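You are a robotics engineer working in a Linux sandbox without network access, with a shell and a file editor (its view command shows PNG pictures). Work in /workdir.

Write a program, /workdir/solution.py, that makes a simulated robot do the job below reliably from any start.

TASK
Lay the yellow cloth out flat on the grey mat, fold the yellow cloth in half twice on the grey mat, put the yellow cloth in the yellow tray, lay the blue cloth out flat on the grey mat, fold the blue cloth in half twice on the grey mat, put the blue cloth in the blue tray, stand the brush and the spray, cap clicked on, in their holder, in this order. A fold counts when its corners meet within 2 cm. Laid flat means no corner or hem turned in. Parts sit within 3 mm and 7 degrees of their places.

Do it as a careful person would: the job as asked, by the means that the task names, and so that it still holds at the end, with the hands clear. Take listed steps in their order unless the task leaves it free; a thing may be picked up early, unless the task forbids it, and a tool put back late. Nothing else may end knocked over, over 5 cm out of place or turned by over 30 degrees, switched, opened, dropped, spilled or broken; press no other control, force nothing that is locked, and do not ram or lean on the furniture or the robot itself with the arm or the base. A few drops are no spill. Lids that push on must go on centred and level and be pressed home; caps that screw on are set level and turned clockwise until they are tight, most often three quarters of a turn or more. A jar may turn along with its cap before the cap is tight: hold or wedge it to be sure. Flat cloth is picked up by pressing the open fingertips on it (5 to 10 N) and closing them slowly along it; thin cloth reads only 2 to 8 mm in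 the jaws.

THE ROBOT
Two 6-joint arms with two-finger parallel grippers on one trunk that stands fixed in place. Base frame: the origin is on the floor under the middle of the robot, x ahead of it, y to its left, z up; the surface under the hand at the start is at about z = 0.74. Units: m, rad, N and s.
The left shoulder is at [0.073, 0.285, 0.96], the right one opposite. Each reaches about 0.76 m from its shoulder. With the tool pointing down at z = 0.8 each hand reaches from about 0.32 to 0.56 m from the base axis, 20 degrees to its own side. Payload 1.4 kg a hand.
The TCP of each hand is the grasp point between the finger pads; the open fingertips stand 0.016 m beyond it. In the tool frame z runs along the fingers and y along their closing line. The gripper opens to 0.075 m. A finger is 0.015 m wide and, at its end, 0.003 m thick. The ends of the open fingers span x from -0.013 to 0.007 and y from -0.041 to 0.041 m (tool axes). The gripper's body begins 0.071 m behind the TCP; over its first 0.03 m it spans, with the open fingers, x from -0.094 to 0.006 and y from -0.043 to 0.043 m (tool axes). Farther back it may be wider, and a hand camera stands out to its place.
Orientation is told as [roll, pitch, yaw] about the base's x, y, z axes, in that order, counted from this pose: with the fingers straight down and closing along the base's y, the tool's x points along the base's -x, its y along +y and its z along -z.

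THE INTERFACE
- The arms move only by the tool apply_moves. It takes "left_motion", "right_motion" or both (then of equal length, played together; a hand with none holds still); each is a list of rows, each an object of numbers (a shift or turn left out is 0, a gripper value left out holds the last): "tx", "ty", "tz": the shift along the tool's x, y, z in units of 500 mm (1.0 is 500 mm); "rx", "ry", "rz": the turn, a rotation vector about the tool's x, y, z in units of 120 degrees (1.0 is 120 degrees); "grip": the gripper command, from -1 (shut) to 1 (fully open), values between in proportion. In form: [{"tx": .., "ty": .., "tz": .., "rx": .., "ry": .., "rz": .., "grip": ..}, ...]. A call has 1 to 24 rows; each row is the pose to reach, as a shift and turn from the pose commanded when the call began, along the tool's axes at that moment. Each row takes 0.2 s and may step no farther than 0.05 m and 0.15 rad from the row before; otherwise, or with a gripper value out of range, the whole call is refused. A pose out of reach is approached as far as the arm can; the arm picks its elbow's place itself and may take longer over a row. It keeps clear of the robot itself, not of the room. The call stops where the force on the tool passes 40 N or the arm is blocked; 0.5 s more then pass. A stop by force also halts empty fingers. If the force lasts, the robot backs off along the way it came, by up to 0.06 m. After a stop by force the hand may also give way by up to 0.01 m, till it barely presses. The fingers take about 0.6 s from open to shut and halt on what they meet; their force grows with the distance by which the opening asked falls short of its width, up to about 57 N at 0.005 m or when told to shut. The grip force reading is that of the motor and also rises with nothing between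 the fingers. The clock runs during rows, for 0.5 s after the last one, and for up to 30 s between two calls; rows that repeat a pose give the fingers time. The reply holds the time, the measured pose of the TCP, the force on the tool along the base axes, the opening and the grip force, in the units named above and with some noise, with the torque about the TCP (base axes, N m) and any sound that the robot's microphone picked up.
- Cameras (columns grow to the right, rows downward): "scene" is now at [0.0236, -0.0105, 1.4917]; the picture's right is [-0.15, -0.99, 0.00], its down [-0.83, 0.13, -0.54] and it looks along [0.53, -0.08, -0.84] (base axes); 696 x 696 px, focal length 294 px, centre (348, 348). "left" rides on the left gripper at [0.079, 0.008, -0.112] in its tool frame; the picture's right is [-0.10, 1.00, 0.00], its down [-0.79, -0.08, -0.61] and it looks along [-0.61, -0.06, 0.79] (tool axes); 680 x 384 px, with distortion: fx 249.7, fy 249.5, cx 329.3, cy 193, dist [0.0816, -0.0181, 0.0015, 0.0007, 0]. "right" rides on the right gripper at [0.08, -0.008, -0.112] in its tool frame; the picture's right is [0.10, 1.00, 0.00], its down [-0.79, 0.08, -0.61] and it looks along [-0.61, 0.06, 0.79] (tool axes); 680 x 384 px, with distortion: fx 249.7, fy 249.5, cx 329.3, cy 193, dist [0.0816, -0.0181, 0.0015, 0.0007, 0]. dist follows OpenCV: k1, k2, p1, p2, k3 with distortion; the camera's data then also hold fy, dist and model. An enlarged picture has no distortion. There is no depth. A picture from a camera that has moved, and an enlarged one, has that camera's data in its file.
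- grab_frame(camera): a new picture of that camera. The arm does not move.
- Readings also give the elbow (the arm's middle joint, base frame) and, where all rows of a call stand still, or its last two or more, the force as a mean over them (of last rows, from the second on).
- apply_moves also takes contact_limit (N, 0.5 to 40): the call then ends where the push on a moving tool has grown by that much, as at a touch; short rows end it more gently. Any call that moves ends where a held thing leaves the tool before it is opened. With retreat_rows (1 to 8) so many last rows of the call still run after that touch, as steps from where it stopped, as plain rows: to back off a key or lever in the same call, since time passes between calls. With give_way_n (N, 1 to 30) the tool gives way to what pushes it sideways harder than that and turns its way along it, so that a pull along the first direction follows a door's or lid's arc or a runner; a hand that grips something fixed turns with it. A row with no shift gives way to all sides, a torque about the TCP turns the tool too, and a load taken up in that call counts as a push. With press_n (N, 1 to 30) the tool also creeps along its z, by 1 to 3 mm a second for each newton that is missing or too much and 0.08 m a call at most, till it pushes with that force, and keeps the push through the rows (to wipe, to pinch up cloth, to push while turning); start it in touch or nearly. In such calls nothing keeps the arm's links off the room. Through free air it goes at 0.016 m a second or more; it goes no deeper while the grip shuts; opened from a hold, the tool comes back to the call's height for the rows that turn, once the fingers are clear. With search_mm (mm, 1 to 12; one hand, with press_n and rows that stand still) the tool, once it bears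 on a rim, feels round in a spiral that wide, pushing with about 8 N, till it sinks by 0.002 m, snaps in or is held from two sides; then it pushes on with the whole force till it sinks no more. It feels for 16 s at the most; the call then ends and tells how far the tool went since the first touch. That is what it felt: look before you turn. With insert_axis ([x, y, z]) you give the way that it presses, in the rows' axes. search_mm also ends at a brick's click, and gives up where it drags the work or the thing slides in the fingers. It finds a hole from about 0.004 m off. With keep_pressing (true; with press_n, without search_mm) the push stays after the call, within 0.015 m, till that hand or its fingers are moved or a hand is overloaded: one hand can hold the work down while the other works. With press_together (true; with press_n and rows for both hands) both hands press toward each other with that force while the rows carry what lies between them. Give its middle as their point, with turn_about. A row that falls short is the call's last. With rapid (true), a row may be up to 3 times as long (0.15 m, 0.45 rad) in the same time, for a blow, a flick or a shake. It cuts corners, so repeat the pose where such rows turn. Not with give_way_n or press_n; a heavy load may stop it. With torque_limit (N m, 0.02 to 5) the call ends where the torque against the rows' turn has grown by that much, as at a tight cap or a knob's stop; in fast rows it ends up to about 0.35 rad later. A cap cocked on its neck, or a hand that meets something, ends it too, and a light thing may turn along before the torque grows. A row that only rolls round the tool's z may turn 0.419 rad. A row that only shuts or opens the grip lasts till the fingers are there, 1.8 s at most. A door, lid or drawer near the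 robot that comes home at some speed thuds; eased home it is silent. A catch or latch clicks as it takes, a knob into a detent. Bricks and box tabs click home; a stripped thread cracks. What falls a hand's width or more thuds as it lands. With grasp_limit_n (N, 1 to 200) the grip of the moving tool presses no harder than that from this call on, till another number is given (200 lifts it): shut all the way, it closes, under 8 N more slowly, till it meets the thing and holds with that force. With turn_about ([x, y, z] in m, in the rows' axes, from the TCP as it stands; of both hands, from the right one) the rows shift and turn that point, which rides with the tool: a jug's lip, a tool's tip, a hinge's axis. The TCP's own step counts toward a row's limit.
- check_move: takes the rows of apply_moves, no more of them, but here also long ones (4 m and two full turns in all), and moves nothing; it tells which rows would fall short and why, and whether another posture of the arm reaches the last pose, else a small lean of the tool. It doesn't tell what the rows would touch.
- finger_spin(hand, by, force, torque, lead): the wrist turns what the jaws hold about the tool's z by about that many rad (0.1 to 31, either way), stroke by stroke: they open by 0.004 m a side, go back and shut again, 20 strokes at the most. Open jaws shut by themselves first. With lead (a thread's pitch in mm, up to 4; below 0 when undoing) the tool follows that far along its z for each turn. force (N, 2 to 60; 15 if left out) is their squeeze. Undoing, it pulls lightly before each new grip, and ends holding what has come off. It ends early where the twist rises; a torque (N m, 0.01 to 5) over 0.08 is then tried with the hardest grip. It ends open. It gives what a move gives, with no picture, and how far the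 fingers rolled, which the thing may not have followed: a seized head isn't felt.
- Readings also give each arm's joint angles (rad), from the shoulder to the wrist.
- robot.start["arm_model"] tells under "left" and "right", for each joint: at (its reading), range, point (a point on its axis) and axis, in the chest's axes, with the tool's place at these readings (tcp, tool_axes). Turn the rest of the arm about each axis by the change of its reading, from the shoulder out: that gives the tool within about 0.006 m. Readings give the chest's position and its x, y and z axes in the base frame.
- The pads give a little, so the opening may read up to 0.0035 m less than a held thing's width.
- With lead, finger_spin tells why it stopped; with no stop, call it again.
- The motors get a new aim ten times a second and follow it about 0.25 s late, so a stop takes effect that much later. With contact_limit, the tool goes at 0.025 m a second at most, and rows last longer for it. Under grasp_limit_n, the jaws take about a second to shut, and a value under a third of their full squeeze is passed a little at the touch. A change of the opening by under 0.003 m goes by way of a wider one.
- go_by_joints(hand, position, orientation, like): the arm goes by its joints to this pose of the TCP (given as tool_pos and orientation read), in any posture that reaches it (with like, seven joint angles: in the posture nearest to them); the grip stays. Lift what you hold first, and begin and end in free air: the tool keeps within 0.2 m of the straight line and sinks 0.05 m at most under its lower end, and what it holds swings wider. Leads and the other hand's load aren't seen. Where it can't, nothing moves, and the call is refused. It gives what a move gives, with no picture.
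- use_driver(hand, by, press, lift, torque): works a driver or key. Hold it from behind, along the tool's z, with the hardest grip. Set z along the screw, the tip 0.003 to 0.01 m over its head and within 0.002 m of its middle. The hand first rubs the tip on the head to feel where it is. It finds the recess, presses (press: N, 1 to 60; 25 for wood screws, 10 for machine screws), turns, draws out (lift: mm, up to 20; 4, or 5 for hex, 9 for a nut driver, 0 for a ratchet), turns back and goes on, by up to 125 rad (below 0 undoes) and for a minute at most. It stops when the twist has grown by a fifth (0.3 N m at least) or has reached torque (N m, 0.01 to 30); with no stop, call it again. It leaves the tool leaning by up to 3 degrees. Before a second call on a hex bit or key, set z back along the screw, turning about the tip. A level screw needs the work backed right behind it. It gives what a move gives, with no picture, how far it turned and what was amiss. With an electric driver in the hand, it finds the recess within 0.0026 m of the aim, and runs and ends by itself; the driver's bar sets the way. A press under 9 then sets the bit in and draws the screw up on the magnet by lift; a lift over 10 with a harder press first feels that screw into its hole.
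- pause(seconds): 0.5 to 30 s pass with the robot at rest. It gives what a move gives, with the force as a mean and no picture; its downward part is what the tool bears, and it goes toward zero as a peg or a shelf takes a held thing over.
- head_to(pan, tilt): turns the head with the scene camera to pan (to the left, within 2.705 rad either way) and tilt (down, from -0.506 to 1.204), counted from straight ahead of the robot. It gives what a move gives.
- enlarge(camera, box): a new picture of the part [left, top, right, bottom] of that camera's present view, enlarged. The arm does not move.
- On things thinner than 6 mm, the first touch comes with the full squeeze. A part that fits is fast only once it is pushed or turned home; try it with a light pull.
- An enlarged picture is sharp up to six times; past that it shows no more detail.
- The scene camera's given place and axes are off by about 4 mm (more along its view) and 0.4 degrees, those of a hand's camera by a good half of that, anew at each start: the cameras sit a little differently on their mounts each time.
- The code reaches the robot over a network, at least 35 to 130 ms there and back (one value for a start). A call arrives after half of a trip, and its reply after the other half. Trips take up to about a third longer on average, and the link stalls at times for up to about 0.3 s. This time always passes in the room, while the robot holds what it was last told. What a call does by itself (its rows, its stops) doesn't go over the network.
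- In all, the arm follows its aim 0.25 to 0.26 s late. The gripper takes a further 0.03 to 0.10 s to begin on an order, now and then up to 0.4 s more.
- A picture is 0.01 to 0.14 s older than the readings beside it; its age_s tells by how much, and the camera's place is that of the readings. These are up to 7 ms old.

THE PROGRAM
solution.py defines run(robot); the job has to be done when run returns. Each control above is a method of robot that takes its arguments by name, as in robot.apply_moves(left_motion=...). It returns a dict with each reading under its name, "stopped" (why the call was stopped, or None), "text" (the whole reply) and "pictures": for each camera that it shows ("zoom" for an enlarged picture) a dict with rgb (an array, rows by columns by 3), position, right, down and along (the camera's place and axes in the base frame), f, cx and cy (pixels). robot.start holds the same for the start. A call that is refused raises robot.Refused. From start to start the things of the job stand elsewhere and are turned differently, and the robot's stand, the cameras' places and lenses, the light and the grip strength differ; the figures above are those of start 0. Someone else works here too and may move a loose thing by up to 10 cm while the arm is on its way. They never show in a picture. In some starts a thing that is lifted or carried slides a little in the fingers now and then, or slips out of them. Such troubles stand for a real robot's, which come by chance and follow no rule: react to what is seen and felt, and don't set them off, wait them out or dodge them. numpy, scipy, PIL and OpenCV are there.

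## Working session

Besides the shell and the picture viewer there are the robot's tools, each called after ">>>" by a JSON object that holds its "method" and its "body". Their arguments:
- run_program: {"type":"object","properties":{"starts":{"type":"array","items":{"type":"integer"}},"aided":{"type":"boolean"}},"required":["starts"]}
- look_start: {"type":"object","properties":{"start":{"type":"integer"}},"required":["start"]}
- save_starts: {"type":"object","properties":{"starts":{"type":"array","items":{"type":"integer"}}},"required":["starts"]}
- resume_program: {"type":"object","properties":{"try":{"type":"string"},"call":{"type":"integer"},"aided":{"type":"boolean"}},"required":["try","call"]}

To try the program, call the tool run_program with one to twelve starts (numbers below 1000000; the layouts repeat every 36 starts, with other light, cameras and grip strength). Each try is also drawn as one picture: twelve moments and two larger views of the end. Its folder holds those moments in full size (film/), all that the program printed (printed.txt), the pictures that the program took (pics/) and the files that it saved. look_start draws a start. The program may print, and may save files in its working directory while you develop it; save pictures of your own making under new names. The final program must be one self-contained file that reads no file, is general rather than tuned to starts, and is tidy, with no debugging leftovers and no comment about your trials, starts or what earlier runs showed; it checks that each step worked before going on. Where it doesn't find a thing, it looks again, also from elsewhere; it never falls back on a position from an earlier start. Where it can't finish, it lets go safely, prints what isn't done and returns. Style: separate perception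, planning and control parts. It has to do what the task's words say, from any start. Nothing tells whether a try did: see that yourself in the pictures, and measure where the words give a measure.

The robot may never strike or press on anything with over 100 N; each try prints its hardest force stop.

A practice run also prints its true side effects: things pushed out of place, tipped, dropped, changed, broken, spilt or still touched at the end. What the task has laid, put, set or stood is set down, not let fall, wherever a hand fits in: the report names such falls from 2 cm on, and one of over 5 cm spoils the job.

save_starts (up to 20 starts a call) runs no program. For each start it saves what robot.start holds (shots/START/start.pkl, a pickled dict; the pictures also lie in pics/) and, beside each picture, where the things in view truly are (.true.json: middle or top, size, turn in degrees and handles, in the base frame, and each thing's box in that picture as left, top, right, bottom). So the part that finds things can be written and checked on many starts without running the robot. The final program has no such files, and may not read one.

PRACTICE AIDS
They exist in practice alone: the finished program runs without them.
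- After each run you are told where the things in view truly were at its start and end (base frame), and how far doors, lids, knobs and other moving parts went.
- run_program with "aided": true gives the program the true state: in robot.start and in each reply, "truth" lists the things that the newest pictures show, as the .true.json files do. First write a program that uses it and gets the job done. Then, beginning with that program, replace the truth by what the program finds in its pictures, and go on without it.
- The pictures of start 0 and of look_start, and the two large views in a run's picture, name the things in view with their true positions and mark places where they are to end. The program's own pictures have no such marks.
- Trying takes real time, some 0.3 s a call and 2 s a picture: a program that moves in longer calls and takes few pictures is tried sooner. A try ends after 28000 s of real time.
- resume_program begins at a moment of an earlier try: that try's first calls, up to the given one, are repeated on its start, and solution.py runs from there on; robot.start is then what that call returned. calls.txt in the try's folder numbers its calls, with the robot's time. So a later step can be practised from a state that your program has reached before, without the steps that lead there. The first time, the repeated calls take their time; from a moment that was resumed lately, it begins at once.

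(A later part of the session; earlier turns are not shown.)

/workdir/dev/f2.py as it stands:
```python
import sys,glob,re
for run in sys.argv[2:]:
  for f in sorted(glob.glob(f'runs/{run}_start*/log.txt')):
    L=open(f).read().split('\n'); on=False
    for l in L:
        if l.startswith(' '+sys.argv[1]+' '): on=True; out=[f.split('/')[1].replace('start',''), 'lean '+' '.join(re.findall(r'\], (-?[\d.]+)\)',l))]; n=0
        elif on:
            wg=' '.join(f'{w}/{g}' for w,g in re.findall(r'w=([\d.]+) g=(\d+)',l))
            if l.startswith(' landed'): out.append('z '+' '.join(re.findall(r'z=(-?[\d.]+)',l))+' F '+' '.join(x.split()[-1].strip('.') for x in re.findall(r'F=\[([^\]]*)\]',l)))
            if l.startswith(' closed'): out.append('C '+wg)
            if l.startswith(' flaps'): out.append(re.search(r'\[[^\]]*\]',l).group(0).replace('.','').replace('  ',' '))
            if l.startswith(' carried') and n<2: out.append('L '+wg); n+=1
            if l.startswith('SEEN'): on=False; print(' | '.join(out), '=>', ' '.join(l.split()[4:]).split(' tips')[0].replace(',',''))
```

```bash
cd /workdir; cat src/80_clothjob.py src/90_job.py
```

```text
# ----------------------------------------------------------------------------
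# The job: one cloth
# ----------------------------------------------------------------------------

LOOSE, FLAT, HALVED, QUARTERED, STOWED = range(5)


class ClothJob:
    """Lays one cloth flat, folds it twice and puts it into its tray, looking at it after every action."""

    ACTIONS = 60
    STATES = ("is not laid flat", "is not folded", "is folded only once", "is not in its tray")
    GOOD_HEM, POOR_HEM = 0.4, -0.6
    BLUNT, TIP = 0.009, 0.025  # the most that is missing of a corner that arches, and of one whose tip alone is turned in
    MOST_TURNS = 3

    def __init__(self, motion, cameras, room, colour, side):
        self.cameras, self.room, self.colour, self.side, self.trays = cameras, room, colour, side, room.trays
        self.hands = ClothHands(motion, cameras, room, colour, self.undisturbed)
        self.overview = self.tray = self.cloth = self.quad = None
        self.empty = None  # a picture of the tray from before the cloth was put into it
        self.state = LOOSE
        self.spine = self.crease = None  # the directions in which the first and the second fold lie
        self.held = np.zeros(2)  # the direction of the edge last held, the longer the less it is worth holding again
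        self.layings = []  # the ways in which the cloth has been laid down since it was last spread
        self.tried = Counter()  # remedies since it was last laid down
        self.fresh, self.drawn_corners = True, []
        self.free_hem = None  # the direction of the hem to hang it by, when it has been turned over
        self.turns, self.smoothings = 0, 0  # how often it has been turned over, and hung from lying spread since
        self.last = "heap"  #DEV

    def survey(self):
        return self.cameras.scene(self.room.mat.place([[-0.22, -0.2 * self.side], [0.26, 0.45 * self.side]]))

    def find_tray(self):
        self.overview = self.survey()
        if not (self.tray and tray_is_at(self.overview, self.colour, self.tray)):
            self.tray = find_tray(self.overview, self.colour) or self.cameras.glance(lambda view: find_tray(view, self.colour))
            if not self.tray:
                raise Failed(f"the {self.colour} tray was not found")
            self.room.things[self.colour + " tray"] = rim_balls(self.tray)
            self.trays[self.colour], self.empty = self.tray, None
            DBG(' TRAY', self.colour, self.room.mat.offset(self.tray.middle).round(3), np.degrees(self.tray.yaw).round())

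    def tray_view(self):
        return self.cameras.scene(self.tray.middle, TRAY_HALF + 0.02)

    def look(self):
        self.find_tray()
        cloth = find_cloth(self.overview, self.colour, self.tray)
        if cloth is None and self.state != QUARTERED:
            cloth = self.cameras.glance(lambda view: find_cloth(view, self.colour, self.tray))
        if cloth:
            cloth = find_cloth(self.cameras.scene(cloth.outline[::10], 0.02, 0.02), self.colour, self.tray) or cloth
        elif self.empty:
            cloth = find_stowed_cloth(self.empty, self.tray_view(), self.colour)
        self.cloth, self.quad = cloth, cloth and Quad(cloth)
        SEEN(self, self.last)  #DEV

    def undisturbed(self):
        now = self.survey()
        if has_moved(self.overview, now, self.colour): DBG(' DISTURBED'); SAVE('before', self.overview); SAVE('moved', now)  #DEV
        return not has_moved(self.overview, now, self.colour)

    def assess(self):
        """How far the job has got: a step on from before, as far as before, or back at the start."""
        cloth, quad = self.cloth, self.quad
        if self.state == QUARTERED and (cloth is None or is_stowed(cloth, self.tray)):
            return STOWED
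        if cloth is None:
            raise Failed(f"the {self.colour} cloth was not found")
        if self.state >= HALVED and self.crease is not None and is_quartered(quad, self.spine, self.crease):
            return QUARTERED
        if self.state >= FLAT and self.spine is not None and is_halved(quad, self.spine):
            return HALVED
        return FLAT if self.is_flat() and overhang(self.room.mat, cloth.outline) < 0.002 else LOOSE

    def corner_key(self, k):
        return tuple(self.quad.corners[k] > self.quad.middle)

    def bad_corners(self):
        """The corners that may be turned in, the worst first. One that stays a little blunt when wiped only arches."""
        gaps, blunt = self.quad.corner_gaps, self.BLUNT * (1 if self.turns < self.MOST_TURNS else 2)
        return [k for k in np.argsort(-gaps) if not self.cloth.tip(self.quad.corners[k])
                and not (gaps[k] < blunt and self.tried[plan_corner_wipe, self.corner_key(k)])]

    def is_flat(self):
        return has_full_size(self.cloth, self.quad) and not self.bad_corners()

    def remedy(self, key, most, planner, action, *arguments):
        """Plan and do something that leaves the cloth lying, at most so many times. Returns whether it was tried."""
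        plan = self.tried[planner, key] < most and self.room.plan(planner, self.cloth, self.quad, *arguments)
        if plan:
            self.last = planner.__name__[5:]  #DEV
            self.tried[planner, key] += 1
            action(plan)
        return bool(plan)

    def shift(self):
        return self.remedy(None, 4, plan_shift, self.hands.slide)

    def stretch(self):
        """Draw a pleat out, as long as that makes the cloth larger."""
        return self.remedy(round(self.cloth.area / 0.002), 1, plan_stretch, self.hands.slide)

    def mend_corner(self, k):
        """Pull a rumpled corner out, or wipe a tip open that is turned up; pull too where there is no way to wipe."""
        key = self.corner_key(k)
        pull, wipe = (key, 1, plan_corner_pull, self.hands.slide, k), (key, 1, plan_corner_wipe, self.hands.wipe, k)
        if self.quad.corner_gaps[k] > self.TIP and self.remedy(*pull) or self.remedy(*wipe):
            return True
        self.tried[plan_corner_wipe, key] += 1
        return self.tried[plan_corner_wipe, key] == 1 and self.remedy(*pull)

    def mend_corners(self, corners):
        return any(map(self.mend_corner, corners))

    def turn_over(self):
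        """Lay the cloth on its other face, where a tip that is turned under can be wiped. Returns whether that is due."""
        bad = self.bad_corners()
        if not bad or self.tried["missed"] > 1 or self.smoothings < 2 and self.quad.corner_gaps[bad[0]] > self.TIP:
            return False
        plans = (plan_hang(self.room, self.cloth, hem_grasp(self.quad.hem((bad[0] + k) % 4, self.cloth)), True) for k in (1, 2))
        _, plan = min(filter(None, plans), key=lambda option: option[0], default=(None, None))
        if plan and self.lay(plan, "turn"):
            self.free_hem, self.turns, self.smoothings = -plan.onward, self.turns + 1, 0
        return bool(plan)

    def lay(self, plan, how, held=(0.0, 0.0)):
        """Whether the hands have hung the cloth and laid it down by this plan."""
        done = self.hands.hang(plan)
        if done:
            self.laid(how, held)
        else:
            self.tried["missed"] += 1
        return done

    def laid(self, how, held=(0.0, 0.0)):
        self.last = how  #DEV
        self.fresh, self.free_hem = False, None
        self.layings.append(how)
        self.held = np.asarray(held)
        self.tried.clear()

    def hang(self, least, hems=None):
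        """Hang the cloth by its likeliest hem, rather another than the last times. Returns whether one is good enough."""
        def repeats(hem):
            return max(0.0, norm(self.held) + 2 * self.held @ left_of(unit(hem.ends[0] - hem.ends[1]))) / 3

        best = None
        hems = hems or self.cloth.hems() + [self.quad.hem(k, self.cloth) for k in range(4) if self.cloth.area > LAYERED_AREA]
        for score, hem in sorted(((hem.score - 0.6 * repeats(hem), hem) for hem in hems), key=lambda pair: -pair[0])[:6]:
            if score < least or self.tried["missed"] > 2 or best and -3 * score > best[0]:
                break
            cost, plan = plan_hang(self.room, self.cloth, hem_grasp(hem)) or (np.inf, None)
            DBG(' hem', hem.ends.round(3).tolist(), round(score, 2), round(cost, 2), plan and (plan.onward[0], plan.ramp))
            if plan and (best is None or cost - 3 * score < best[0]):
                best = cost - 3 * score, plan, hem
        if best:
            _, plan, hem = best
            if not self.lay(plan, "hang", plan.onward * (min(repeats(hem), 1.0) + 1)):
                self.held = 2 * left_of(unit(hem.ends[0] - hem.ends[1]))
        return bool(best)

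    def skim(self):
        """Hang the cloth by two places of its top layer, so that the others fall open. Returns whether there was a way to."""
        grasps = skim_grasps(self.cloth, self.held)[:8] if self.tried["missed"] < 2 else []
        plans = ((score, plan_hang(self.room, self.cloth, grasp)) for score, grasp in grasps)
        plans = list(itertools.islice(((plan[0] - 40 * score, plan[1]) for score, plan in plans if plan), 2))
        if plans:
            _, plan = min(plans, key=lambda option: option[0])
            DBG(' skim', plan.grasp.places.round(3).tolist(), round(plan.grasp.gap, 3), plan.onward[0], plan.ramp, len(grasps))
            self.lay(plan, "skim", plan.onward)
        return bool(plans)

    def drag(self):
        """Draw the cloth onto the mat, first lifting it off a tray that it would tow along. Returns whether there was a way to."""
        things = [balls[0, :2] for name, balls in self.room.things.items() if name in (BRUSH.name, SPRAY.name, CAP.name)]
        trays = [tray for tray in self.trays.values() if contact(self.cloth, tray) is not None]
        plan = (trays and self.room.plan(plan_unhook, self.cloth, trays[0])
                or self.room.plan(plan_opening_drag, self.cloth, things, self.drawn_corners[-2:]))
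        if plan:
            (hand, pinch), = plan.pinches.items()
            DBG(' drag', 'unhook' * bool(trays), hand, pinch.place.round(3), plan.way[-1][hand].tip.round(3), len(plan.way))
            self.drawn_corners.append(pinch.place)
            if self.hands.drag(plan):
                self.laid("drag")
                self.drawn_corners.append(plan.way[-1][hand].tip[:2])
        return bool(plan)

    def smooth(self):
        """Do the next thing for a cloth that lies spread. Returns whether there is any."""
        self.layings.clear()
        beyond = overhang(self.room.mat, self.cloth.outline)
        astray = beyond > 0.03 or beyond > 0.002 and abs(skew_of(self.quad, self.room.mat)) > 0.3
        return (astray and (self.rehang(self.GOOD_HEM) or self.shift())
                or self.quad.lengths.min() < 0.243 and self.stretch()
                or self.quad.lengths.min() < 0.232 and self.smoothings < 3 and self.rehang(self.POOR_HEM)
                or self.mend_corners(self.bad_corners())
                or beyond >= 0.002 and self.is_flat() and self.shift()
                or self.turn_over()
                or self.rehang(self.POOR_HEM))

    def rehang(self, least):
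        hung = self.hang(least)
        self.smoothings += hung
        return hung

    def untangle(self):
        """Do the next thing for a cloth that lies in a heap or in several layers. Returns whether there is any."""
        def run_of(how):
            return len(list(itertools.takewhile(how.__eq__, reversed(self.layings))))

        astray = self.fresh or norm(self.cloth.middle - self.room.mat.middle) > 0.17
        return (self.cloth.area < SPREAD_AREA and (astray or run_of("skim") > 3) and self.drag()
                or self.cloth.area > LAYERED_AREA and self.hang(self.POOR_HEM - 0.3 + 0.3 * run_of("hang"))
                or self.skim() or run_of("drag") < 2 and self.drag() or self.hang(-np.inf) or self.drag())

    def finish_turn(self):
        """Hang a cloth that has just been turned over by its free hem. Returns whether that is due."""
        if self.free_hem is None or self.cloth.area < LAYERED_AREA:
            return False
        k = self.quad.facing(self.free_hem)
        return (self.mend_corners([j for j in self.bad_corners() if (j - k) % 4 < 2])
                or self.hang(-np.inf, [self.quad.hem(k, self.cloth)]))

    def flatten(self):
        if not (self.finish_turn() or is_spread(self.cloth, self.quad) and self.smooth() or self.untangle()):
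            raise Failed(f"the hands have no way to the {self.colour} cloth")
        self.spine = self.crease = None

    def halve(self):
        plan = self.room.plan(plan_first_fold, self.cloth, self.quad, self.side)
        if not plan:
            return self.flatten()
        DBG(' fold1', np.degrees(heading(plan.onward)).round(), {h: (p.place.round(3).tolist(), round(float(p.lean), 1)) for h, p in plan.pinches.items()})
        if self.hands.fold(plan):
            self.laid("fold", 3 * plan.onward)
            self.last = "fold1"  #DEV
            self.spine = plan.onward

    def quarter(self):
        k = self.quad.facing(self.spine)
        spine, hem = self.quad.midpoints[[k, k - 2]]
        plan = self.room.plan(plan_second_fold, spine, hem, self.tray)
        if not plan:
            return self.flatten()
        DBG(' fold2', np.degrees(heading(plan.onward)).round(), 'spine', spine.round(3), {h: (p.place.round(3).tolist(), round(float(p.lean), 1)) for h, p in plan.pinches.items()})
        if self.hands.fold(plan, "left" if hem[1] > spine[1] else "right"):
            self.laid("fold", 3 * plan.onward)
            self.last = "fold2"  #DEV
            self.spine, self.crease = left_of(plan.onward) * np.sign(spine[1] - hem[1]), plan.onward

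    def stow(self):
        k = int(np.argmax(self.quad.corners @ (self.spine + self.crease)))
        inward = self.quad.inward(k)
        corner = self.cloth.outline[(self.cloth.outline @ inward).argmin()]
        plan = self.room.plan(plan_stow, corner, inward, self.tray)
        if not plan:
            return self.flatten()
        self.last = "stowed"  #DEV
        self.empty = self.tray_view()
        SAVE('empty', self.empty)
        self.hands.drag(plan, 0.1, 0.003)

    def do(self):
        for _ in range(self.ACTIONS):
            self.look()
            self.state = self.assess()
            DBG('STATE', self.state)
            if self.state == STOWED:
                return
            DEV_HOOK(self)  #DEV
            (self.flatten, self.halve, self.quarter, self.stow)[self.state]()
        raise Failed(f"the {self.colour} cloth {self.STATES[self.state]}")

# ----------------------------------------------------------------------------
# The whole job
# ----------------------------------------------------------------------------

STEPS = ("lay flat, fold twice and stow the yellow cloth", "lay flat, fold twice and stow the blue cloth",
         "stand the brush in the holder", "click the cap on the spray", "stand the spray in the holder")


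def do_steps(motion, cameras, room):
    """Work through the steps, yielding after each."""
    items = ItemJob(motion, cameras, room)
    cloths = [ClothJob(motion, cameras, room, colour, side) for colour, side in (("yellow", 1), ("blue", -1))]
    for cloth in cloths:
        cloth.find_tray()
    for cloth in cloths:
        items.look()
        yield cloth.do()
    yield items.stand_in_holder(BRUSH)
    yield items.put_cap_on()
    for kind in (SPRAY, BRUSH):
        items.stand_in_holder(kind)
    yield items.put_cap_on()


def run(robot):
    motion = Motion(robot)
    cameras, room, done = Cameras(motion), None, 0
    try:
        room = Room(motion.arms, set_up(motion, cameras))
        for _ in do_steps(motion, cameras, room):
            print("Done:", STEPS[done])
            done += 1
    except (Failed, robot.Refused) as reason:
        if room:
            Hands(motion, cameras, room).stand_down()
        print(f"Stopped: {reason}.\nNot done:", "; ".join(STEPS[done:]))
```

```bash
cd /workdir; cat src/30_cloth.py
```

```text
# ----------------------------------------------------------------------------
# Perception: trays and cloths
# ----------------------------------------------------------------------------

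COLOURS = {"yellow": (24, 122), "blue": (106, 95)}  # hue, least saturation
TRAY_HALF, TRAY_RIM, TRAY_FLOOR = 0.088, 0.02, 0.004
CLOTH_SIDE, CLOTH_HEIGHT = 0.25, 0.002
SPREAD_AREA, LAYERED_AREA = 0.044, 0.038  # a smaller cloth has no two free corners to count on
BULGE = 0.004  # by which a well-folded cloth looks larger than it is
SCATTER = 0.02  # the most by which the corners of a fold may lie apart
SHARP = 0.25  # the least squareness of a free corner


def colour_mask(view, colour):
    hue, least = COLOURS[colour]
    hsv = cv2.cvtColor(cv2.GaussianBlur(view.rgb, (0, 0), 0.7), cv2.COLOR_RGB2HSV).astype(np.float32)
    return ((abs(wrap(hsv[..., 0] - hue, 180)) < 11) & (hsv[..., 1] > least) & (hsv[..., 2] > 25)).astype(np.uint8)


def hull_mask(view, points):
    hull = cv2.convexHull(np.round(view.project(points) * 8).astype(np.int32))
    return cv2.fillConvexPoly(np.zeros(view.rgb.shape[:2], np.uint8), hull, 1, shift=3)


def tray_box(tray, margin=0.0):
    return [at(place, height) for place in tray.place(SQUARE * (TRAY_HALF + margin)) for height in (0.0, TRAY_RIM)]


def find_tray(view, colour):
    """The square of this colour that has a tray's size, or None."""
    mask = colour_mask(view, colour).astype(np.float32)
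    grid = Grid(view.on_level(np.array(mask.shape[::-1]) / 2), 0.45, 0.003)
    top = view.sample(mask, grid.points(TRAY_RIM / 2))
    size, best = int(2 * TRAY_HALF / grid.step), (0.0, None)
    for yaw in np.radians(np.arange(-45, 45, 5)):
        turn = cv2.getRotationMatrix2D(tuple((np.array(top.shape) - 1) / 2), -np.degrees(yaw), 1.0)
        upright = cv2.warpAffine(top, turn, top.shape)
        inside, near, far = (cv2.blur(upright, (n, n)) * n * n for n in (size - 2, size + 4, size + 10))
        score = 3 * inside / (size - 2) ** 2 - 2 - (far - near) / (12 * size + 84)
        row, column = np.unravel_index(score.argmax(), score.shape)
        pixel = cv2.invertAffineTransform(turn) @ [column, row, 1]
        best = max(best, (score.max(), Square(grid.place(pixel), yaw)), key=lambda pair: pair[0])
    return refine_tray(view, mask, best[1]) if best[0] > 0.35 else None


def tray_is_at(view, colour, tray):
    return colour_mask(view, colour)[hull_mask(view, tray_box(tray, -0.003)) > 0].mean() > 0.95


def refine_tray(view, mask, tray):
    """Fit the tray's silhouette to the mask's border."""
    inner = cv2.distanceTransform(mask.astype(np.uint8), cv2.DIST_L2, 5)
    distance = cv2.distanceTransform(1 - mask.astype(np.uint8), cv2.DIST_L2, 5) - inner
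    shares = np.linspace(0.12, 0.88, 15)[:, None]

    def gaps(x):
        square, points = Square(x[:2], x[2]), []
        corners = square.place(SQUARE * TRAY_HALF)
        for a, b in zip(corners, np.roll(corners, -1, 0)):
            faces_camera = left_of(b - a) @ (view.pose.p[:2] - a) < 0
            points += [at(place, 0.002 if faces_camera else TRAY_RIM) for place in a + shares * (b - a)]
        return ndimage.map_coordinates(distance, view.project(points).T[::-1], order=1, mode="nearest")

    x = least_squares(gaps, [*tray.middle, tray.yaw], loss="cauchy", f_scale=2.0, x_scale=[0.01, 0.01, 0.1]).x
    return Square(x[:2], x[2])


def resampled(loop, step=0.001):
    closed = np.vstack([loop, loop[:1]])
    length = np.r_[0, np.cumsum(np.linalg.norm(np.diff(closed, axis=0), axis=1))]
    marks = np.arange(0, length[-1], step)
    return np.stack([np.interp(marks, length, closed[:, k]) for k in (0, 1)], 1)


def signed_area(loop):
    return 0.5 * float(np.sum(loop[:, 0] * np.roll(loop[:, 1], -1) - loop[:, 1] * np.roll(loop[:, 0], -1)))


@dataclass
class Corner:
    """A sharp turn of a cloth's outline, which runs counterclockwise."""
    place: np.ndarray
    index: int
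    edges: np.ndarray  # directions of the outline's two arms: the one before, the one after
    angle: float
    square: float  # near 1 for a sharp right angle
    quality: float  # near 1 if it also lies flat and single

    @property
    def inward(self):
        return unit(self.edges.sum(0))


@dataclass
class Hem:
    """A stretch of the outline that may be a hem between two corners."""
    ends: np.ndarray
    ways: np.ndarray  # its direction from each end
    length: float
    score: float  # above 0 for a likely one


class Cloth:
    """A cloth as one picture shows it, laid onto the table's plane."""

    def __init__(self, view, mask, hidden, height):
        self.view, self.mask, self.height = view, mask, height
        contour = max(cv2.findContours(mask, cv2.RETR_EXTERNAL, cv2.CHAIN_APPROX_NONE)[0], key=len)[:, 0]
        contour = ndimage.gaussian_filter1d(contour.astype(float), 1.0, axis=0, mode="wrap")
        outline = resampled(view.on_level(contour, height)[:, :2])
        self.outline = outline if signed_area(outline) > 0 else outline[::-1]
        self.area = signed_area(self.outline)
        self.grid = Grid((outline.min(0) + outline.max(0)) / 2, np.ptp(outline, axis=0) / 2 + 0.02, 0.001)
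        self.filled = cv2.fillPoly(np.zeros(self.grid.shape, np.uint8),
                                   [np.round(self.grid.pixel(outline)).astype(np.int32)], 1)
        self.depth = cv2.distanceTransform(self.filled, cv2.DIST_L2, 5) * self.grid.step
        self.middle = self.grid.place(np.argwhere(self.filled).mean(0)[::-1])
        self.top = view.sample(view.rgb, self.grid.points(height))
        self.creases = self._creases()
        pixels = np.round(view.project([at(place, height) for place in self.outline])).astype(int)
        pixels = np.clip(pixels, 0, np.array(mask.shape[::-1]) - 1)
        self.cut = cv2.dilate(hidden, np.ones((9, 9), np.uint8))[pixels[:, 1], pixels[:, 0]] > 0
        self.corners = self._corners()

    def _creases(self):
        """The steepness of the shading within the outline, in shares of the brightness per millimetre."""
        inside = (self.depth > 0.0025).astype(np.float32)
        light = np.log(self.top.max(-1).astype(np.float32) + 5)
        smooth = cv2.GaussianBlur(light * inside, (0, 0), 1.5) / (cv2.GaussianBlur(inside, (0, 0), 1.5) + 1e-6)
        return np.hypot(*np.gradient(smooth)) * inside

    def stretch(self, index, first, last):
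        return self.outline[np.arange(index + first, index + last, np.sign(last - first)) % len(self.outline)]

    def _angles(self, span):
        before, after = (np.roll(self.outline, k, 0) - self.outline for k in (span, -span))
        return (np.arctan2(*before.T[::-1]) - np.arctan2(*after.T[::-1])) % (2 * np.pi)

    def _corners(self):
        sharp, wide = self._angles(9), self._angles(30)
        turn = sharp + self._angles(18)
        peaks = (turn == ndimage.minimum_filter1d(turn, 21, mode="wrap")) & (np.minimum(sharp, wide + 0.2) < 2.5)
        corners = []
        for index in np.nonzero(peaks & ~ndimage.maximum_filter1d(self.cut, 21, mode="wrap"))[0]:
            arms = [self.stretch(index, 3 * way, 22 * way) for way in (-1, 1)]
            edges = np.array([unit(arm[-7:].mean(0) - arm[:7].mean(0)) for arm in arms])
            angle = (heading(edges[0]) - heading(edges[1])) % (2 * np.pi)
            place = self.outline[index]
            if 0.5 < angle < 2.4:
                normals = np.array([left_of(edge) for edge in edges])
                meeting = np.linalg.solve(normals, [n @ arm.mean(0) for n, arm in zip(normals, arms)])
                place = meeting if norm(meeting - place) < 0.005 else place
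            shape = np.array([(sharp[index] - 1.68) / 0.3, (angle - np.pi / 2) / 0.25, (wide[index] - np.pi / 2) / 0.35])
            near = (np.linalg.norm(self.grid.points()[..., :2] - place, axis=-1) < 0.04) & (self.depth > 0.003)
            creased = np.percentile(self.creases[near], 92) if near.any() else 1.0
            square = float(np.exp(-shape @ shape / 4))
            corners.append(Corner(place, int(index), edges, angle, square, square / (1 + (creased / 0.03) ** 2)))
        return corners

    def hems(self):
        """Stretches between two corners, scored by how long, straight and smooth they are."""
        hems = []
        for a, b in itertools.permutations([corner for corner in self.corners if corner.angle < 2.6], 2):
            count, chord, line = (b.index - a.index) % len(self.outline), norm(b.place - a.place), unit(b.place - a.place)
            if not 0.12 < chord < CLOTH_SIDE + 0.018 or not 100 < count < 330:
                continue
            points = self.stretch(a.index, 0, count)
            insets = (points - a.place) @ left_of(line)
            band = points[count // 8:-count // 8:2, None] + np.outer([0.004, 0.008, 0.014, 0.022], left_of(line))
            rough = np.minimum(self.grid.look_up(self.creases, band), 0.05).mean()
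            length = min(CLOTH_SIDE, chord + 0.6 * (count / 1000 - chord) * (insets.min() > -0.015))
            ends = sum(0.6 * c.square + 0.3 * c.quality - 0.5 * max(0.0, c.angle - 1.9) for c in (a, b))
            score = 8 * (length - CLOTH_SIDE) + 25 * insets.min() - 6 * insets.max() - 50 * rough + ends
            ways = np.array([unit(points[55] - points[8]), unit(points[-55] - points[-8])])
            hems.append(Hem(np.array([a.place, b.place]), ways, length, float(score)))
        return hems

    def places(self, inset):
        """All places that lie so far within the outline."""
        return self.grid.place(np.argwhere(self.depth > inset)[:, ::-1])

    def core(self, inset):
        """The corners of what lies so far within the outline."""
        places = (1000 * self.places(inset)).astype(np.float32)
        return cv2.approxPolyDP(cv2.convexHull(places), 4, True)[:, 0].astype(float) / 1000 if len(places) else []

    def pleat_share(self, start, end):
        """How far along this side of the cloth, as a share, its shading is the roughest."""
        shares, inward = np.linspace(0.08, 0.92, 40), left_of(unit(end - start))
        inward = inward * np.sign(inward @ (self.middle - start))
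        places = start + shares[:, None, None] * (end - start) + np.array([0.02, 0.04, 0.06, 0.08])[:, None] * inward
        weights = self.grid.look_up(self.creases, places).mean(1) ** 2 + 1e-9
        return float(weights @ shares / weights.sum())

    def halfway(self, start, end):
        """The middle of a side, counting the length that a ripple takes up."""
        hidden = max(0.0, CLOTH_SIDE + 0.004 - norm(end - start))
        return (start + end) / 2 + unit(end - start) * hidden / 2 * np.clip((self.pleat_share(start, end) - 0.5) / 0.15, -1, 1)

    def tip(self, place):
        """The sharp, free corner at this place, or None."""
        tips = [corner for corner in self.corners if norm(corner.place - place) < 0.016 and corner.square > SHARP]
        return max(tips, key=lambda corner: corner.square, default=None)


class Quad:
    """Four straight hems fitted to a cloth's outline, counterclockwise."""

    def __init__(self, cloth):
        outline = cloth.outline
        corners = cv2.boxPoints(cv2.minAreaRect(outline.astype(np.float32))).astype(float)
        corners = corners if signed_area(corners) > 0 else corners[::-1]
        for _ in range(3):
            shares, insets = self._measure(corners, outline)
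            lines = []
            for k, start in enumerate(corners):
                mine = (abs(insets).argmin(0) == k) & (abs(shares[k] - 0.5) < 0.4)
                points = outline[mine] if mine.sum() > 10 else np.array([start, corners[(k + 1) % 4]])
                line = cv2.fitLine((1000 * points).astype(np.float32), cv2.DIST_HUBER, 0, 0.01, 0.01).ravel()
                lines.append([*left_of(line[:2]), left_of(line[:2]) @ line[2:] / 1000])
            pairs = np.stack([np.roll(lines, 1, 0), lines], 1)
            if abs(np.linalg.det(pairs[..., :2])).min() < 0.5:
                break
            corners = np.linalg.solve(pairs[..., :2], pairs[..., 2:])[..., 0]
        shares, insets = self._measure(corners, outline)
        self.corners, self.middle = corners, corners.mean(0)
        self.lengths = np.linalg.norm(np.roll(corners, -1, 0) - corners, axis=1)
        self.midpoints = (np.roll(corners, -1, 0) + corners) / 2
        self.corner_gaps = np.maximum(np.linalg.norm(outline[:, None] - corners, axis=-1).min(0), 0.0)
        self.hem_gaps = np.array([np.max(abs(insets[k]), initial=0.0,
                                         where=(abs(insets).argmin(0) == k) & (abs(shares[k] - 0.5) < 0.4))
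                                  for k in range(4)])

    @staticmethod
    def _measure(corners, points):
        """For each hem and point: how far along the hem it lies, as a share, and how far inside."""
        hems = np.roll(corners, -1, 0) - corners
        offsets = points - corners[:, None]
        lengths = np.linalg.norm(hems, axis=1, keepdims=True) + 1e-9
        return ((offsets * hems[:, None]).sum(-1) / lengths ** 2,
                (offsets * (hems[:, ::-1] * [-1, 1])[:, None]).sum(-1) / lengths)

    def inward(self, k):
        return unit(unit(self.corners[k - 1] - self.corners[k]) + unit(self.corners[(k + 1) % 4] - self.corners[k]))

    def hem(self, k, cloth):
        """This side as a hem, between the cloth's nearest points to its corners."""
        corners = np.roll(self.corners, -k, 0)[:2]
        way = unit(corners[1] - corners[0])
        ends = cloth.outline[np.linalg.norm(cloth.outline[:, None] - corners, axis=-1).argmin(0)]
        flaw = self.corner_gaps[k] + self.corner_gaps[(k + 1) % 4] + self.hem_gaps[k]
        return Hem(ends, np.array([way, -way]), min(CLOTH_SIDE, self.lengths[k]), -12 * flaw + 8 * min(0.0, self.lengths[k] - CLOTH_SIDE))

    def facing(self, way):
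        """The number of the hem that lies farthest this way."""
        return int(np.argmax([left_of(unit(self.corners[k] - self.corners[(k + 1) % 4])) @ way for k in range(4)]))


def is_spread(cloth, quad):
    """Whether the cloth lies single and four-sided, though it may be pleated or have a tip turned in."""
    return cloth.area > SPREAD_AREA and quad.hem_gaps.max() < 0.022 and 0.17 < quad.lengths.min() and quad.lengths.max() < 0.29


def has_full_size(cloth, quad):
    """Whether its hems are straight and of their whole length, whatever the tips are like."""
    ends = np.array([cloth.tip(corner).place if cloth.tip(corner) else corner for corner in quad.corners])
    sides = np.linalg.norm(ends - np.roll(ends, 1, 0), axis=1) - CLOTH_SIDE
    return sides.min() > -0.011 and sides.max() < 0.014 and cloth.area > 0.0605 and quad.hem_gaps.max() < 0.009


def is_halved(quad, spine):
    """Whether the outline is so near to half the cloth's, with its fold this way, that the corners meet in pairs."""
    sides = np.roll(quad.lengths, -quad.facing(spine)) - [CLOTH_SIDE, CLOTH_SIDE / 2] * 2
    scatter = np.hypot(2 * (sides[1::2].max() - BULGE / 2), max(0.0, sides[2] - 2 * BULGE))
    return sides.min() > -0.016 and scatter < SCATTER and quad.corner_gaps.max() < 0.016 and quad.hem_gaps.max() < 0.014


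def is_quartered(quad, spine, crease):
    """Whether the outline is so near to a quarter of the cloth's, with its folds these ways, that all corners meet."""
    hems, tails = quad.lengths[[quad.facing(-spine), quad.facing(-crease)]] - CLOTH_SIDE / 2 - BULGE
    scatter = np.hypot(2 * max(0.0, hems), max(0.0, tails))
    return (0.113 < quad.lengths.min() and quad.lengths.max() < 0.15 and scatter < SCATTER and quad.hem_gaps.max() < 0.011
            and quad.corner_gaps.max() < 0.02 and quad.corner_gaps[np.argmin(quad.corners @ (spine + crease))] < 0.012)


def is_stowed(cloth, tray):
    """Whether the cloth lies within the tray, neither bunched up nor come apart."""
    hull = cv2.convexHull(cloth.outline.astype(np.float32))
    return (abs(tray.offset(cloth.outline)).max() < TRAY_HALF + 0.03 and 0.012 < cv2.contourArea(hull) < 0.022
            and cv2.minEnclosingCircle(hull)[1] < 0.11)


def contact(cloth, tray):
    """The middle of where the cloth lies against the tray's rim or over it; None if it does not."""
    touching = abs(tray.offset(cloth.outline)).max(1) < TRAY_HALF + 0.012
    return cloth.outline[touching].mean(0) if touching.sum() > 8 else None


def overhang(mat, places):
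    """How far these places reach beyond the mat."""
    return float(abs(mat.offset(places)).max() - MAT_HALF)


def find_cloth(view, colour, tray=None):
    """The largest patch of this colour outside its tray, or None."""
    hidden = np.zeros(view.rgb.shape[:2], np.uint8)
    hidden[[0, -1]] = hidden[:, [0, -1]] = 1
    if tray is not None:
        hidden |= hull_mask(view, tray_box(tray, 0.004))
    mask = cv2.morphologyEx(colour_mask(view, colour) & (1 - hidden), cv2.MORPH_OPEN, np.ones((2, 2), np.uint8))
    return largest_patch(view, np.maximum(mask, np.roll(mask, -1, (0, 1))) & colour_mask(view, colour) & (1 - hidden), hidden, CLOTH_HEIGHT)


def find_stowed_cloth(empty, view, colour):
    """The cloth in its tray, which is paler than the tray in a like picture of it empty; or None."""
    before, now = (np.ptp(np.log(cv2.GaussianBlur(picture.rgb, (0, 0), 1.5) + 8.0), axis=-1) for picture in (empty, view))
    mask = colour_mask(view, colour) & ((before - now > 0.025) | (colour_mask(empty, colour) == 0))
    for operation, size in ((cv2.MORPH_OPEN, 3), (cv2.MORPH_CLOSE, 9), (cv2.MORPH_OPEN, 7)):
        mask = cv2.morphologyEx(mask, operation, np.ones((size, size), np.uint8))
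    return largest_patch(view, mask, np.zeros_like(mask), 2 * TRAY_FLOOR)


def largest_patch(view, mask, hidden, height):
    count, labels, stats, _ = cv2.connectedComponentsWithStats(mask)
    if count < 2 or stats[1:, cv2.CC_STAT_AREA].max() < 600:
        return None
    return Cloth(view, (labels == 1 + stats[1:, cv2.CC_STAT_AREA].argmax()).astype(np.uint8), hidden, height)


def has_moved(before, now, colour):
    """Whether the later of two like pictures shows this colour where the earlier one does not."""
    new = colour_mask(now, colour) > cv2.dilate(colour_mask(before, colour), np.ones((7, 7), np.uint8))
    return cv2.morphologyEx(new.astype(np.uint8), cv2.MORPH_OPEN, np.ones((3, 3), np.uint8)).sum() > 200
```

```bash
cd /workdir; cat src/40_plan.py; cat dev/mo.py; ls runs/061_*/d*_fold2.jpg; python3 dev/f2.py fold2 061
```

```text
# ----------------------------------------------------------------------------
# Planning: the room, and hand poses in it
# ----------------------------------------------------------------------------

JOINT_MARGINS = (0.12, 0.04)  # the usual one, and the least
ARM_GAP, ROOM_GAP = 0.02, 0.012
AIR_GAP = 0.032  # between hands that carry the cloth
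MOST_LEAN, MOST_ROLL = 0.7, 0.62
PINCH_OPENING, NARROW_OPENING = 0.05, 0.042
SKIM_OPENING, GATHER_OPENING = 0.032, 0.074  # pinches that take the top layer alone, and all layers


class Room:
    """Both arms and what they must keep clear of."""

    PLATE = np.array([0.203, 0.447, 0.008])  # the plate under the arms: front edge, half width, half thickness
    PLATE_HEIGHT, ARM_FOOT = 0.88, 0.07
    LEFT_LIMIT = 0.475  # of the work space, from the mat's middle

    def __init__(self, arms, mat):
        self.arms, self.mat = arms, mat
        self.things, self.trays = {}, {}
        self.joint_margin = JOINT_MARGINS[0]

    def plan(self, planner, *arguments):
        """What a planner finds in this room, if need be with the joints close to their ends."""
        for self.joint_margin in JOINT_MARGINS:
            plan = planner(self, *arguments)
            if plan:
                break
        self.joint_margin = JOINT_MARGINS[0]
        return plan

    def gap(self, hand, pose, opening=PINCH_OPENING, ignore=()):
        """The least room between this arm and anything but the other arm."""
        arm = self.arms[hand]
        balls = arm.balls(pose, opening)
        x, y, z, radius = balls.T
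        beyond = np.maximum(np.c_[x, abs(y), abs(z - self.PLATE_HEIGHT)] - self.PLATE, 0)
        foot = np.hypot(np.hypot(x - arm.base[0], y - arm.base[1]), np.maximum(z - 1.0, 0)) - self.ARM_FOOT
        gaps = [(np.linalg.norm(beyond, axis=1) - radius).min(), (foot - radius).min(),
                (self.mat.middle[1] + self.LEFT_LIMIT - y - radius).min(),
                (z - radius - TABLE)[len(FINGER_BALLS):].min()]
        low = balls[z - radius < TABLE + 0.12]
        return min(gaps + [clearance(low, thing) for name, thing in self.things.items() if name not in ignore and len(low)])

    def allows(self, hand, *poses, least=ROOM_GAP, **options):
        return all(self.arms[hand].margin(pose) > self.joint_margin and self.gap(hand, pose, **options) > least
                   for pose in poses)

    def arm_balls(self, hand, pose, opening=PINCH_OPENING):
        """The arm where it truly is, and where the robot takes it to be."""
        arm = self.arms[hand]
        both = np.array([arm.balls(pose, opening), arm.balls(arm.reading_for(pose), opening)])
        both[:, len(FINGER_BALLS) + len(HAND_BALLS):, 3] += 0.007
        return both

    def apart(self, poses, least=ARM_GAP):
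        return len(poses) < 2 or min(map(clearance, *(self.arm_balls(hand, poses[hand]) for hand in HANDS))) > least

    def swing_is_free(self, starts, ends):
        """Whether the arms can turn their joints evenly from these poses to those."""
        joints = {hand: np.linspace(self.arms[hand].joints(starts[hand]), self.arms[hand].joints(ends[hand]), 14)
                  for hand in ends}
        for k in range(12, 0, -1):
            poses = {hand: self.arms[hand].chain(joints[hand][k])[0] for hand in ends}
            if not self.apart(poses, 0.01) or any(self.gap(hand, pose) < 0.006 for hand, pose in poses.items()):
                return False
        return True

    def way_in(self, poses):
        """Poses to pass between the parking places and these, or None."""
        parked = {hand: parking_pose(hand) for hand in poses}
        if self.swing_is_free(parked, poses):
            return []
        for rise, aside, ahead in itertools.product((0.07, 0.14, 0.2), (0.0, 0.05), (0.0, 0.05)):
            via = {hand: self.raised(hand, pose, [ahead, SIDE[hand] * aside, rise]) for hand, pose in poses.items()}
            if all(via.values()) and self.swing_is_free(via, poses) and self.swing_is_free(parked, via):
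                return [via]
        return None

    def raised(self, hand, pose, shift, **options):
        """The fingertips shifted so, with the hand tilted outward as far as the arm needs; or None."""
        outward = unit(pose.p[:2] - self.arms[hand].base[:2])
        poses = (tip_pose(pose.tip + shift, tilted(tilt * outward) @ pose.R) for tilt in np.arange(0, 0.9, 0.05))
        return next((pose for pose in poses if self.allows(hand, pose, **options)), None)


def rim_balls(tray):
    return np.array([[*at(place, TRAY_RIM - 0.002), -0.003] for place in resampled(tray.place(SQUARE * TRAY_HALF), 0.012)])


def column_balls(place, radius, height):
    return np.array([[*at(place, z), radius] for z in np.arange(height - radius / 2, 0, -radius)])


def parking_pose(hand):
    return Pose(np.array([0.33, 0.29 if hand == "left" else -0.34, 1.14]), tool_axes(0.0, 0.75))


def tilted(tilt):
    """The turn that makes downward fingers point toward tilt, by the angle that is its length."""
    return rot(np.r_[-left_of(tilt), 0.0])


@dataclass
class Pinch:
    """Where and how a hand sets its open fingertips on the table."""
    place: np.ndarray
    yaw: float
    lean: float
    opening: float = PINCH_OPENING
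    anchor: float = 0.0  # 1 or -1: the finger on that side of the tool's y stays put as the jaws close
    roll: float = 0.0  # lifts the finger on the tool's +y side

    def pose(self, height=0.0, width=None):
        """The hand's pose, so high above the table, when the jaws have closed to this width."""
        width = self.opening if width is None else width
        place = self.place + (self.opening - width) / 2 * self.drift
        axes = rot(np.r_[self.roll * along(self.yaw), 0.0]) @ tool_axes(self.yaw, self.lean)
        return tip_pose(at(place, height + 0.005 * abs(np.sin(self.lean)) + width / 2 * abs(np.sin(self.roll))), axes)

    @property
    def drift(self):
        """The way that the hand goes as the jaws close."""
        return self.anchor * left_of(along(self.yaw))


@dataclass
class Hold:
    """Where a hand holds cloth in the air; tilt is the level direction of its fingers, times the angle."""
    point: np.ndarray
    yaw: float
    tilt: np.ndarray

    def pose(self):
        return tip_pose(self.point, tilted(self.tilt) @ tool_axes(self.yaw))


def azimuth(room, hand, place):
    return heading(place[:2] - room.arms[hand].base[:2])


def own_turn(room, hand, place, yaw):
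    """The same direction, counted within half a turn of the arm's own."""
    return azimuth(room, hand, place) + wrap(yaw - azimuth(room, hand, place))


def reachable_hold(room, hand, point, yaw, tilt=(0.0, 0.0)):
    """The hold nearest to the wished one that the arm can take, or None."""
    bearing = azimuth(room, hand, point)
    yaw = float(np.clip(yaw, bearing - 1.8, bearing + 1.8))
    for more in sorted(np.arange(-0.6, 1.3, 0.1), key=abs):
        hold = Hold(point, yaw, np.asarray(tilt) + more * along(bearing))
        if room.allows(hand, hold.pose()):
            return hold
    return None


def pair_of_holds(room, points, yaws, tilts):
    """Holds for both hands near the wished tilts, but leaning apart as far as it takes; or None."""
    line = unit(points["left"][:2] - points["right"][:2])
    spreads = [spread * line for spread in np.arange(0.0, 0.9, 0.15)] + [np.array([0.0, spread]) for spread in (0.2, 0.4, 0.6)]
    for spread, outward in sorted(itertools.product(spreads, (0.0, 0.3, 0.6)), key=lambda pair: norm(np.r_[pair])):
        holds = {}
        for hand in HANDS:
            tilt = tilts[hand] - SIDE[hand] * spread + outward * along(azimuth(room, hand, points[hand]))
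            tilt = (tilt @ line) * line + np.clip(tilt @ left_of(line), -MOST_ROLL, MOST_ROLL) * left_of(line)
            holds[hand] = reachable_hold(room, hand, points[hand], yaws[hand], tilt)
        if all(holds.values()) and room.apart({hand: hold.pose() for hand, hold in holds.items()}, AIR_GAP):
            return holds
        if not all(holds.values()) and not spread.any():
            break
    return None


def leaning_pinches(room, hand, places, yaw, **options):
    """For each lean at which the hand can set its fingertips down at all these places, those pinches; best first."""
    leans = sorted(np.arange(-0.4, MOST_LEAN + 0.01, 0.1), key=lambda lean: abs(lean - 0.12))
    rows = ([Pinch(place, own_turn(room, hand, places[0], yaw), lean, **options) for place in places] for lean in leans)
    return [row for row in rows if room.allows(hand, *(pinch.pose() for pinch in row), row[-1].pose(0.04))]


def pinch_place(cloth, target, yaw, opening=PINCH_OPENING, inset=0.002):
    """The place nearest to the target at which both fingertips stand on the cloth, or None."""
    places = Grid(target, 0.05, 0.002).points()[..., :2].reshape(-1, 2)
    feet = turned(SQUARE * [0.005, opening / 2 + 0.002], yaw)
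    places = places[cloth.grid.look_up(cloth.depth, places[:, None] + feet).min(1) >= inset]
    return places[np.linalg.norm(places - target, axis=1).argmin()] if len(places) else None


def pinch_options(room, hand, cloth, target, yaws, yaw_cost, opening=PINCH_OPENING):
    """The pinches near a point of the cloth that the hand can take, each with its cost, the cheapest first."""
    options = []
    for yaw in yaws:
        place = pinch_place(cloth, target, yaw, opening)
        for pinch, in [] if place is None else leaning_pinches(room, hand, [place], yaw, opening=opening):
            options.append((yaw_cost(pinch.yaw) + 2 * (pinch.lean - 0.1) ** 2 + 20 * norm(place - target), pinch))
    return sorted(options, key=lambda option: option[0])


def pair_of_pinches(room, options, most=40):
    """The cheapest pair among both hands' options that the arms can get to, and its cost; or None."""
    balls = {hand: [room.arm_balls(hand, pinch.pose(), pinch.opening) for _, pinch in options[hand][:most]] for hand in HANDS}
    pairs = sorted(itertools.product(*(range(len(balls[hand])) for hand in HANDS)),
                   key=lambda pair: options["left"][pair[0]][0] + options["right"][pair[1]][0])
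    apart = ((left, right) for left, right in pairs
             if all(clearance(*both) > ARM_GAP for both in zip(balls["left"][left], balls["right"][right])))
    for left, right in itertools.islice(apart, 6):
        chosen = {"left": options["left"][left], "right": options["right"][right]}
        if room.way_in({hand: pinch.pose(0.04) for hand, (_, pinch) in chosen.items()}) is not None:
            return sum(cost for cost, _ in chosen.values()), {hand: pinch for hand, (_, pinch) in chosen.items()}
    return None


"""mo.py cols width files... -> /tmp/a.png (rows as high as their highest picture)"""
import sys
from PIL import Image,ImageDraw
cols,w=int(sys.argv[1]),int(sys.argv[2]); ims=[]
for f in sys.argv[3:]:
    i=Image.open(f).convert('RGB'); i=i.resize((w,int(i.size[1]*w/i.size[0])),Image.LANCZOS); p=f.split('/'); ImageDraw.Draw(i).text((2,1),p[-2].replace('start','')+' '+p[-1][1:-4],fill=(255,80,255)); ims.append(i)
rows=[ims[k:k+cols] for k in range(0,len(ims),cols)]; H=[max(i.size[1] for i in r) for r in rows]
W=Image.new('RGB',(w*min(cols,len(ims)),sum(H)))
for r,row in enumerate(rows):
    for c,i in enumerate(row): W.paste(i,(c*w,sum(H[:r])))
W.save('/tmp/a.png')
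runs/061_start103/d013_fold2.jpg
runs/061_start103/d051_fold2.jpg
runs/061_start72/d027_fold2.jpg
runs/061_start75/d031_fold2.jpg
runs/061_start76/d015_fold2.jpg
runs/061_start76/d029_fold2.jpg
runs/061_start77/d019_fold2.jpg
runs/061_start77/d031_fold2.jpg
runs/061_start77/d055_fold2.jpg
runs/061_start79/d017_fold2.jpg
runs/061_start79/d045_fold2.jpg
runs/061_start82/d025_fold2.jpg
runs/061_start82/d035_fold2.jpg
runs/061_start82/d051_fold2.jpg
runs/061_start85/d041_fold2.jpg
runs/061_start85/d067_fold2.jpg
runs/061_start87/d029_fold2.jpg
runs/061_start87/d051_fold2.jpg
runs/061_start87/d063_fold2.jpg
runs/061_start97/d061_fold2.jpg
061_103 | lean 0.6 0.6 | z 3.1 1.5 F 6 10 | L 21.8/0 21.9/0 | L 3.3/55 2.6/56 => A=174 len [129 132 129 141] cgap [8 5 3 1] hgap 4
061_103 | lean 0.6 0.6 | z 2.2 1.1 F 8 9 | L 21.2/0 21.9/0 | L 3.3/14 2.1/56 => A=183 len [139 132 144 130] cgap [4 4 3 7] hgap 6
061_72 | lean 0.6 0.6 | z 0.7 2.1 F 11 9 | L 22.2/0 21.7/0 | L 2.6/57 2.6/57 => A=180 len [135 150 127 134] cgap [10 20 1 1] hgap 15
061_75 | lean 0.6 0.6 | z 2.6 1.0 F 9 10 | L 21.4/0 21.6/0 | L 2.7/52 2.4/53 => A=181 len [160 124 115 162] cgap [34 6 8 3] hgap 22
061_76 | lean 0.6 0.6 | z 0.4 1.8 F 11 10 | L 21.7/0 22.2/0 | L 2.0/55 2.5/54 => A=187 len [159 126 125 149] cgap [19 3 1 7] hgap 13
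061_76 | lean 0.6 0.6 | z 0.9 1.2 F 10 10 | L 21.4/0 21.8/0 | L 1.7/54 3.0/7 => A=179 len [138 123 139 146] cgap [13 6 5 23] hgap 21
061_77 | lean 0.4 0.7 | z 2.1 2.3 F 13 9 | L 22.0/0 22.0/0 | L 2.5/53 2.4/53 => A=192 len [143 123 149 156] cgap [28 1 1 18] hgap 23
061_77 | lean 0.5 0.6 | z 2.4 2.3 F 10 10 | L 21.7/0 22.0/0 | L 2.4/53 2.4/53 => A=178 len [141 122 120 173] cgap [32 4 2 5] hgap 24
061_77 | lean 0.5 0.6 | z 2.5 2.1 F 11 10 | L 22.3/0 22.1/0 | L 2.4/53 2.1/53 => A=181 len [167 114 117 176] cgap [44 4 2 5] hgap 26
061_79 | lean 0.6 0.6 | z 2.1 1.4 F 11 7 | L 22.1/0 21.4/0 | L 2.9/59 2.4/59 => A=161 len [126 138 121 129] cgap [3 1 18 3] hgap 12
061_79 | lean 0.6 0.6 | z 1.8 0.9 F 12 8 | L 21.3/0 21.5/0 | L 2.6/59 2.2/59 => A=183 len [148 129 119 157] cgap [27 0 0 1] hgap 17
061_82 | lean 0.4 0.7 | z 1.4 0.1 F 11 7 | L 21.9/0 22.1/0 | L 1.9/57 2.1/57 => A=189 len [141 151 125 141] cgap [8 10 8 1] hgap 6
061_82 | lean 0.4 0.7 | z 1.6 0.2 F 10 7 | L 22.4/0 21.7/0 | L 1.9/56 2.3/56 => A=185 len [137 128 128 155] cgap [12 1 2 2] hgap 10
061_82 | lean 0.4 0.7 | z 1.5 -0.2 F 10 8 | L 22.0/0 21.8/0 | L 2.1/57 2.1/57 => A=176 len [127 132 131 144] cgap [4 1 4 8] hgap 5
061_85 | lean 0.6 0.6 | z 1.7 -0.5 F 10 10 | L 22.1/0 21.5/0 | L 2.4/54 2.8/20 => A=200 len [126 133 143 177] cgap [25 1 4 13] hgap 22
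061_85 | lean 0.6 0.6 | z 2.1 -0.2 F 8 11 | L 22.1/0 22.5/0 | L 2.2/54 2.8/54 => A=173 len [122 124 134 158] cgap [2 8 2 24] hgap 18
061_87 | lean 0.6 0.6 | z 3.1 1.5 F 10 8 | L 24.8/0 22.9/0 | L 2.3/50 2.5/50 => A=180 len [136 141 131 138] cgap [6 17 7 2] hgap 15
061_87 | lean 0.6 0.6 | z 2.6 1.3 F 9 10 | L 21.4/0 20.3/0 | L 2.6/50 3.0/24 => A=179 len [135 131 124 153] cgap [17 2 2 1] hgap 13
061_87 | lean 0.6 0.6 | z 2.5 1.5 F 10 10 | L 22.3/0 21.8/0 | L 2.9/50 2.3/50 => A=170 len [123 133 128 138] cgap [1 1 3 1] hgap 1
061_97 | lean 0.6 0.6 | z 3.5 2.0 F 6 5 | L 19.8/0 21.9/0 | L 2.5/57 2.5/57 => A=176 len [132 122 141 143] cgap [4 1 1 18] hgap 14
```

```bash
cd /workdir; python3 dev/mo.py 5 380 runs/061_*/d*_fold2.jpg
```

```text
(no output)
```

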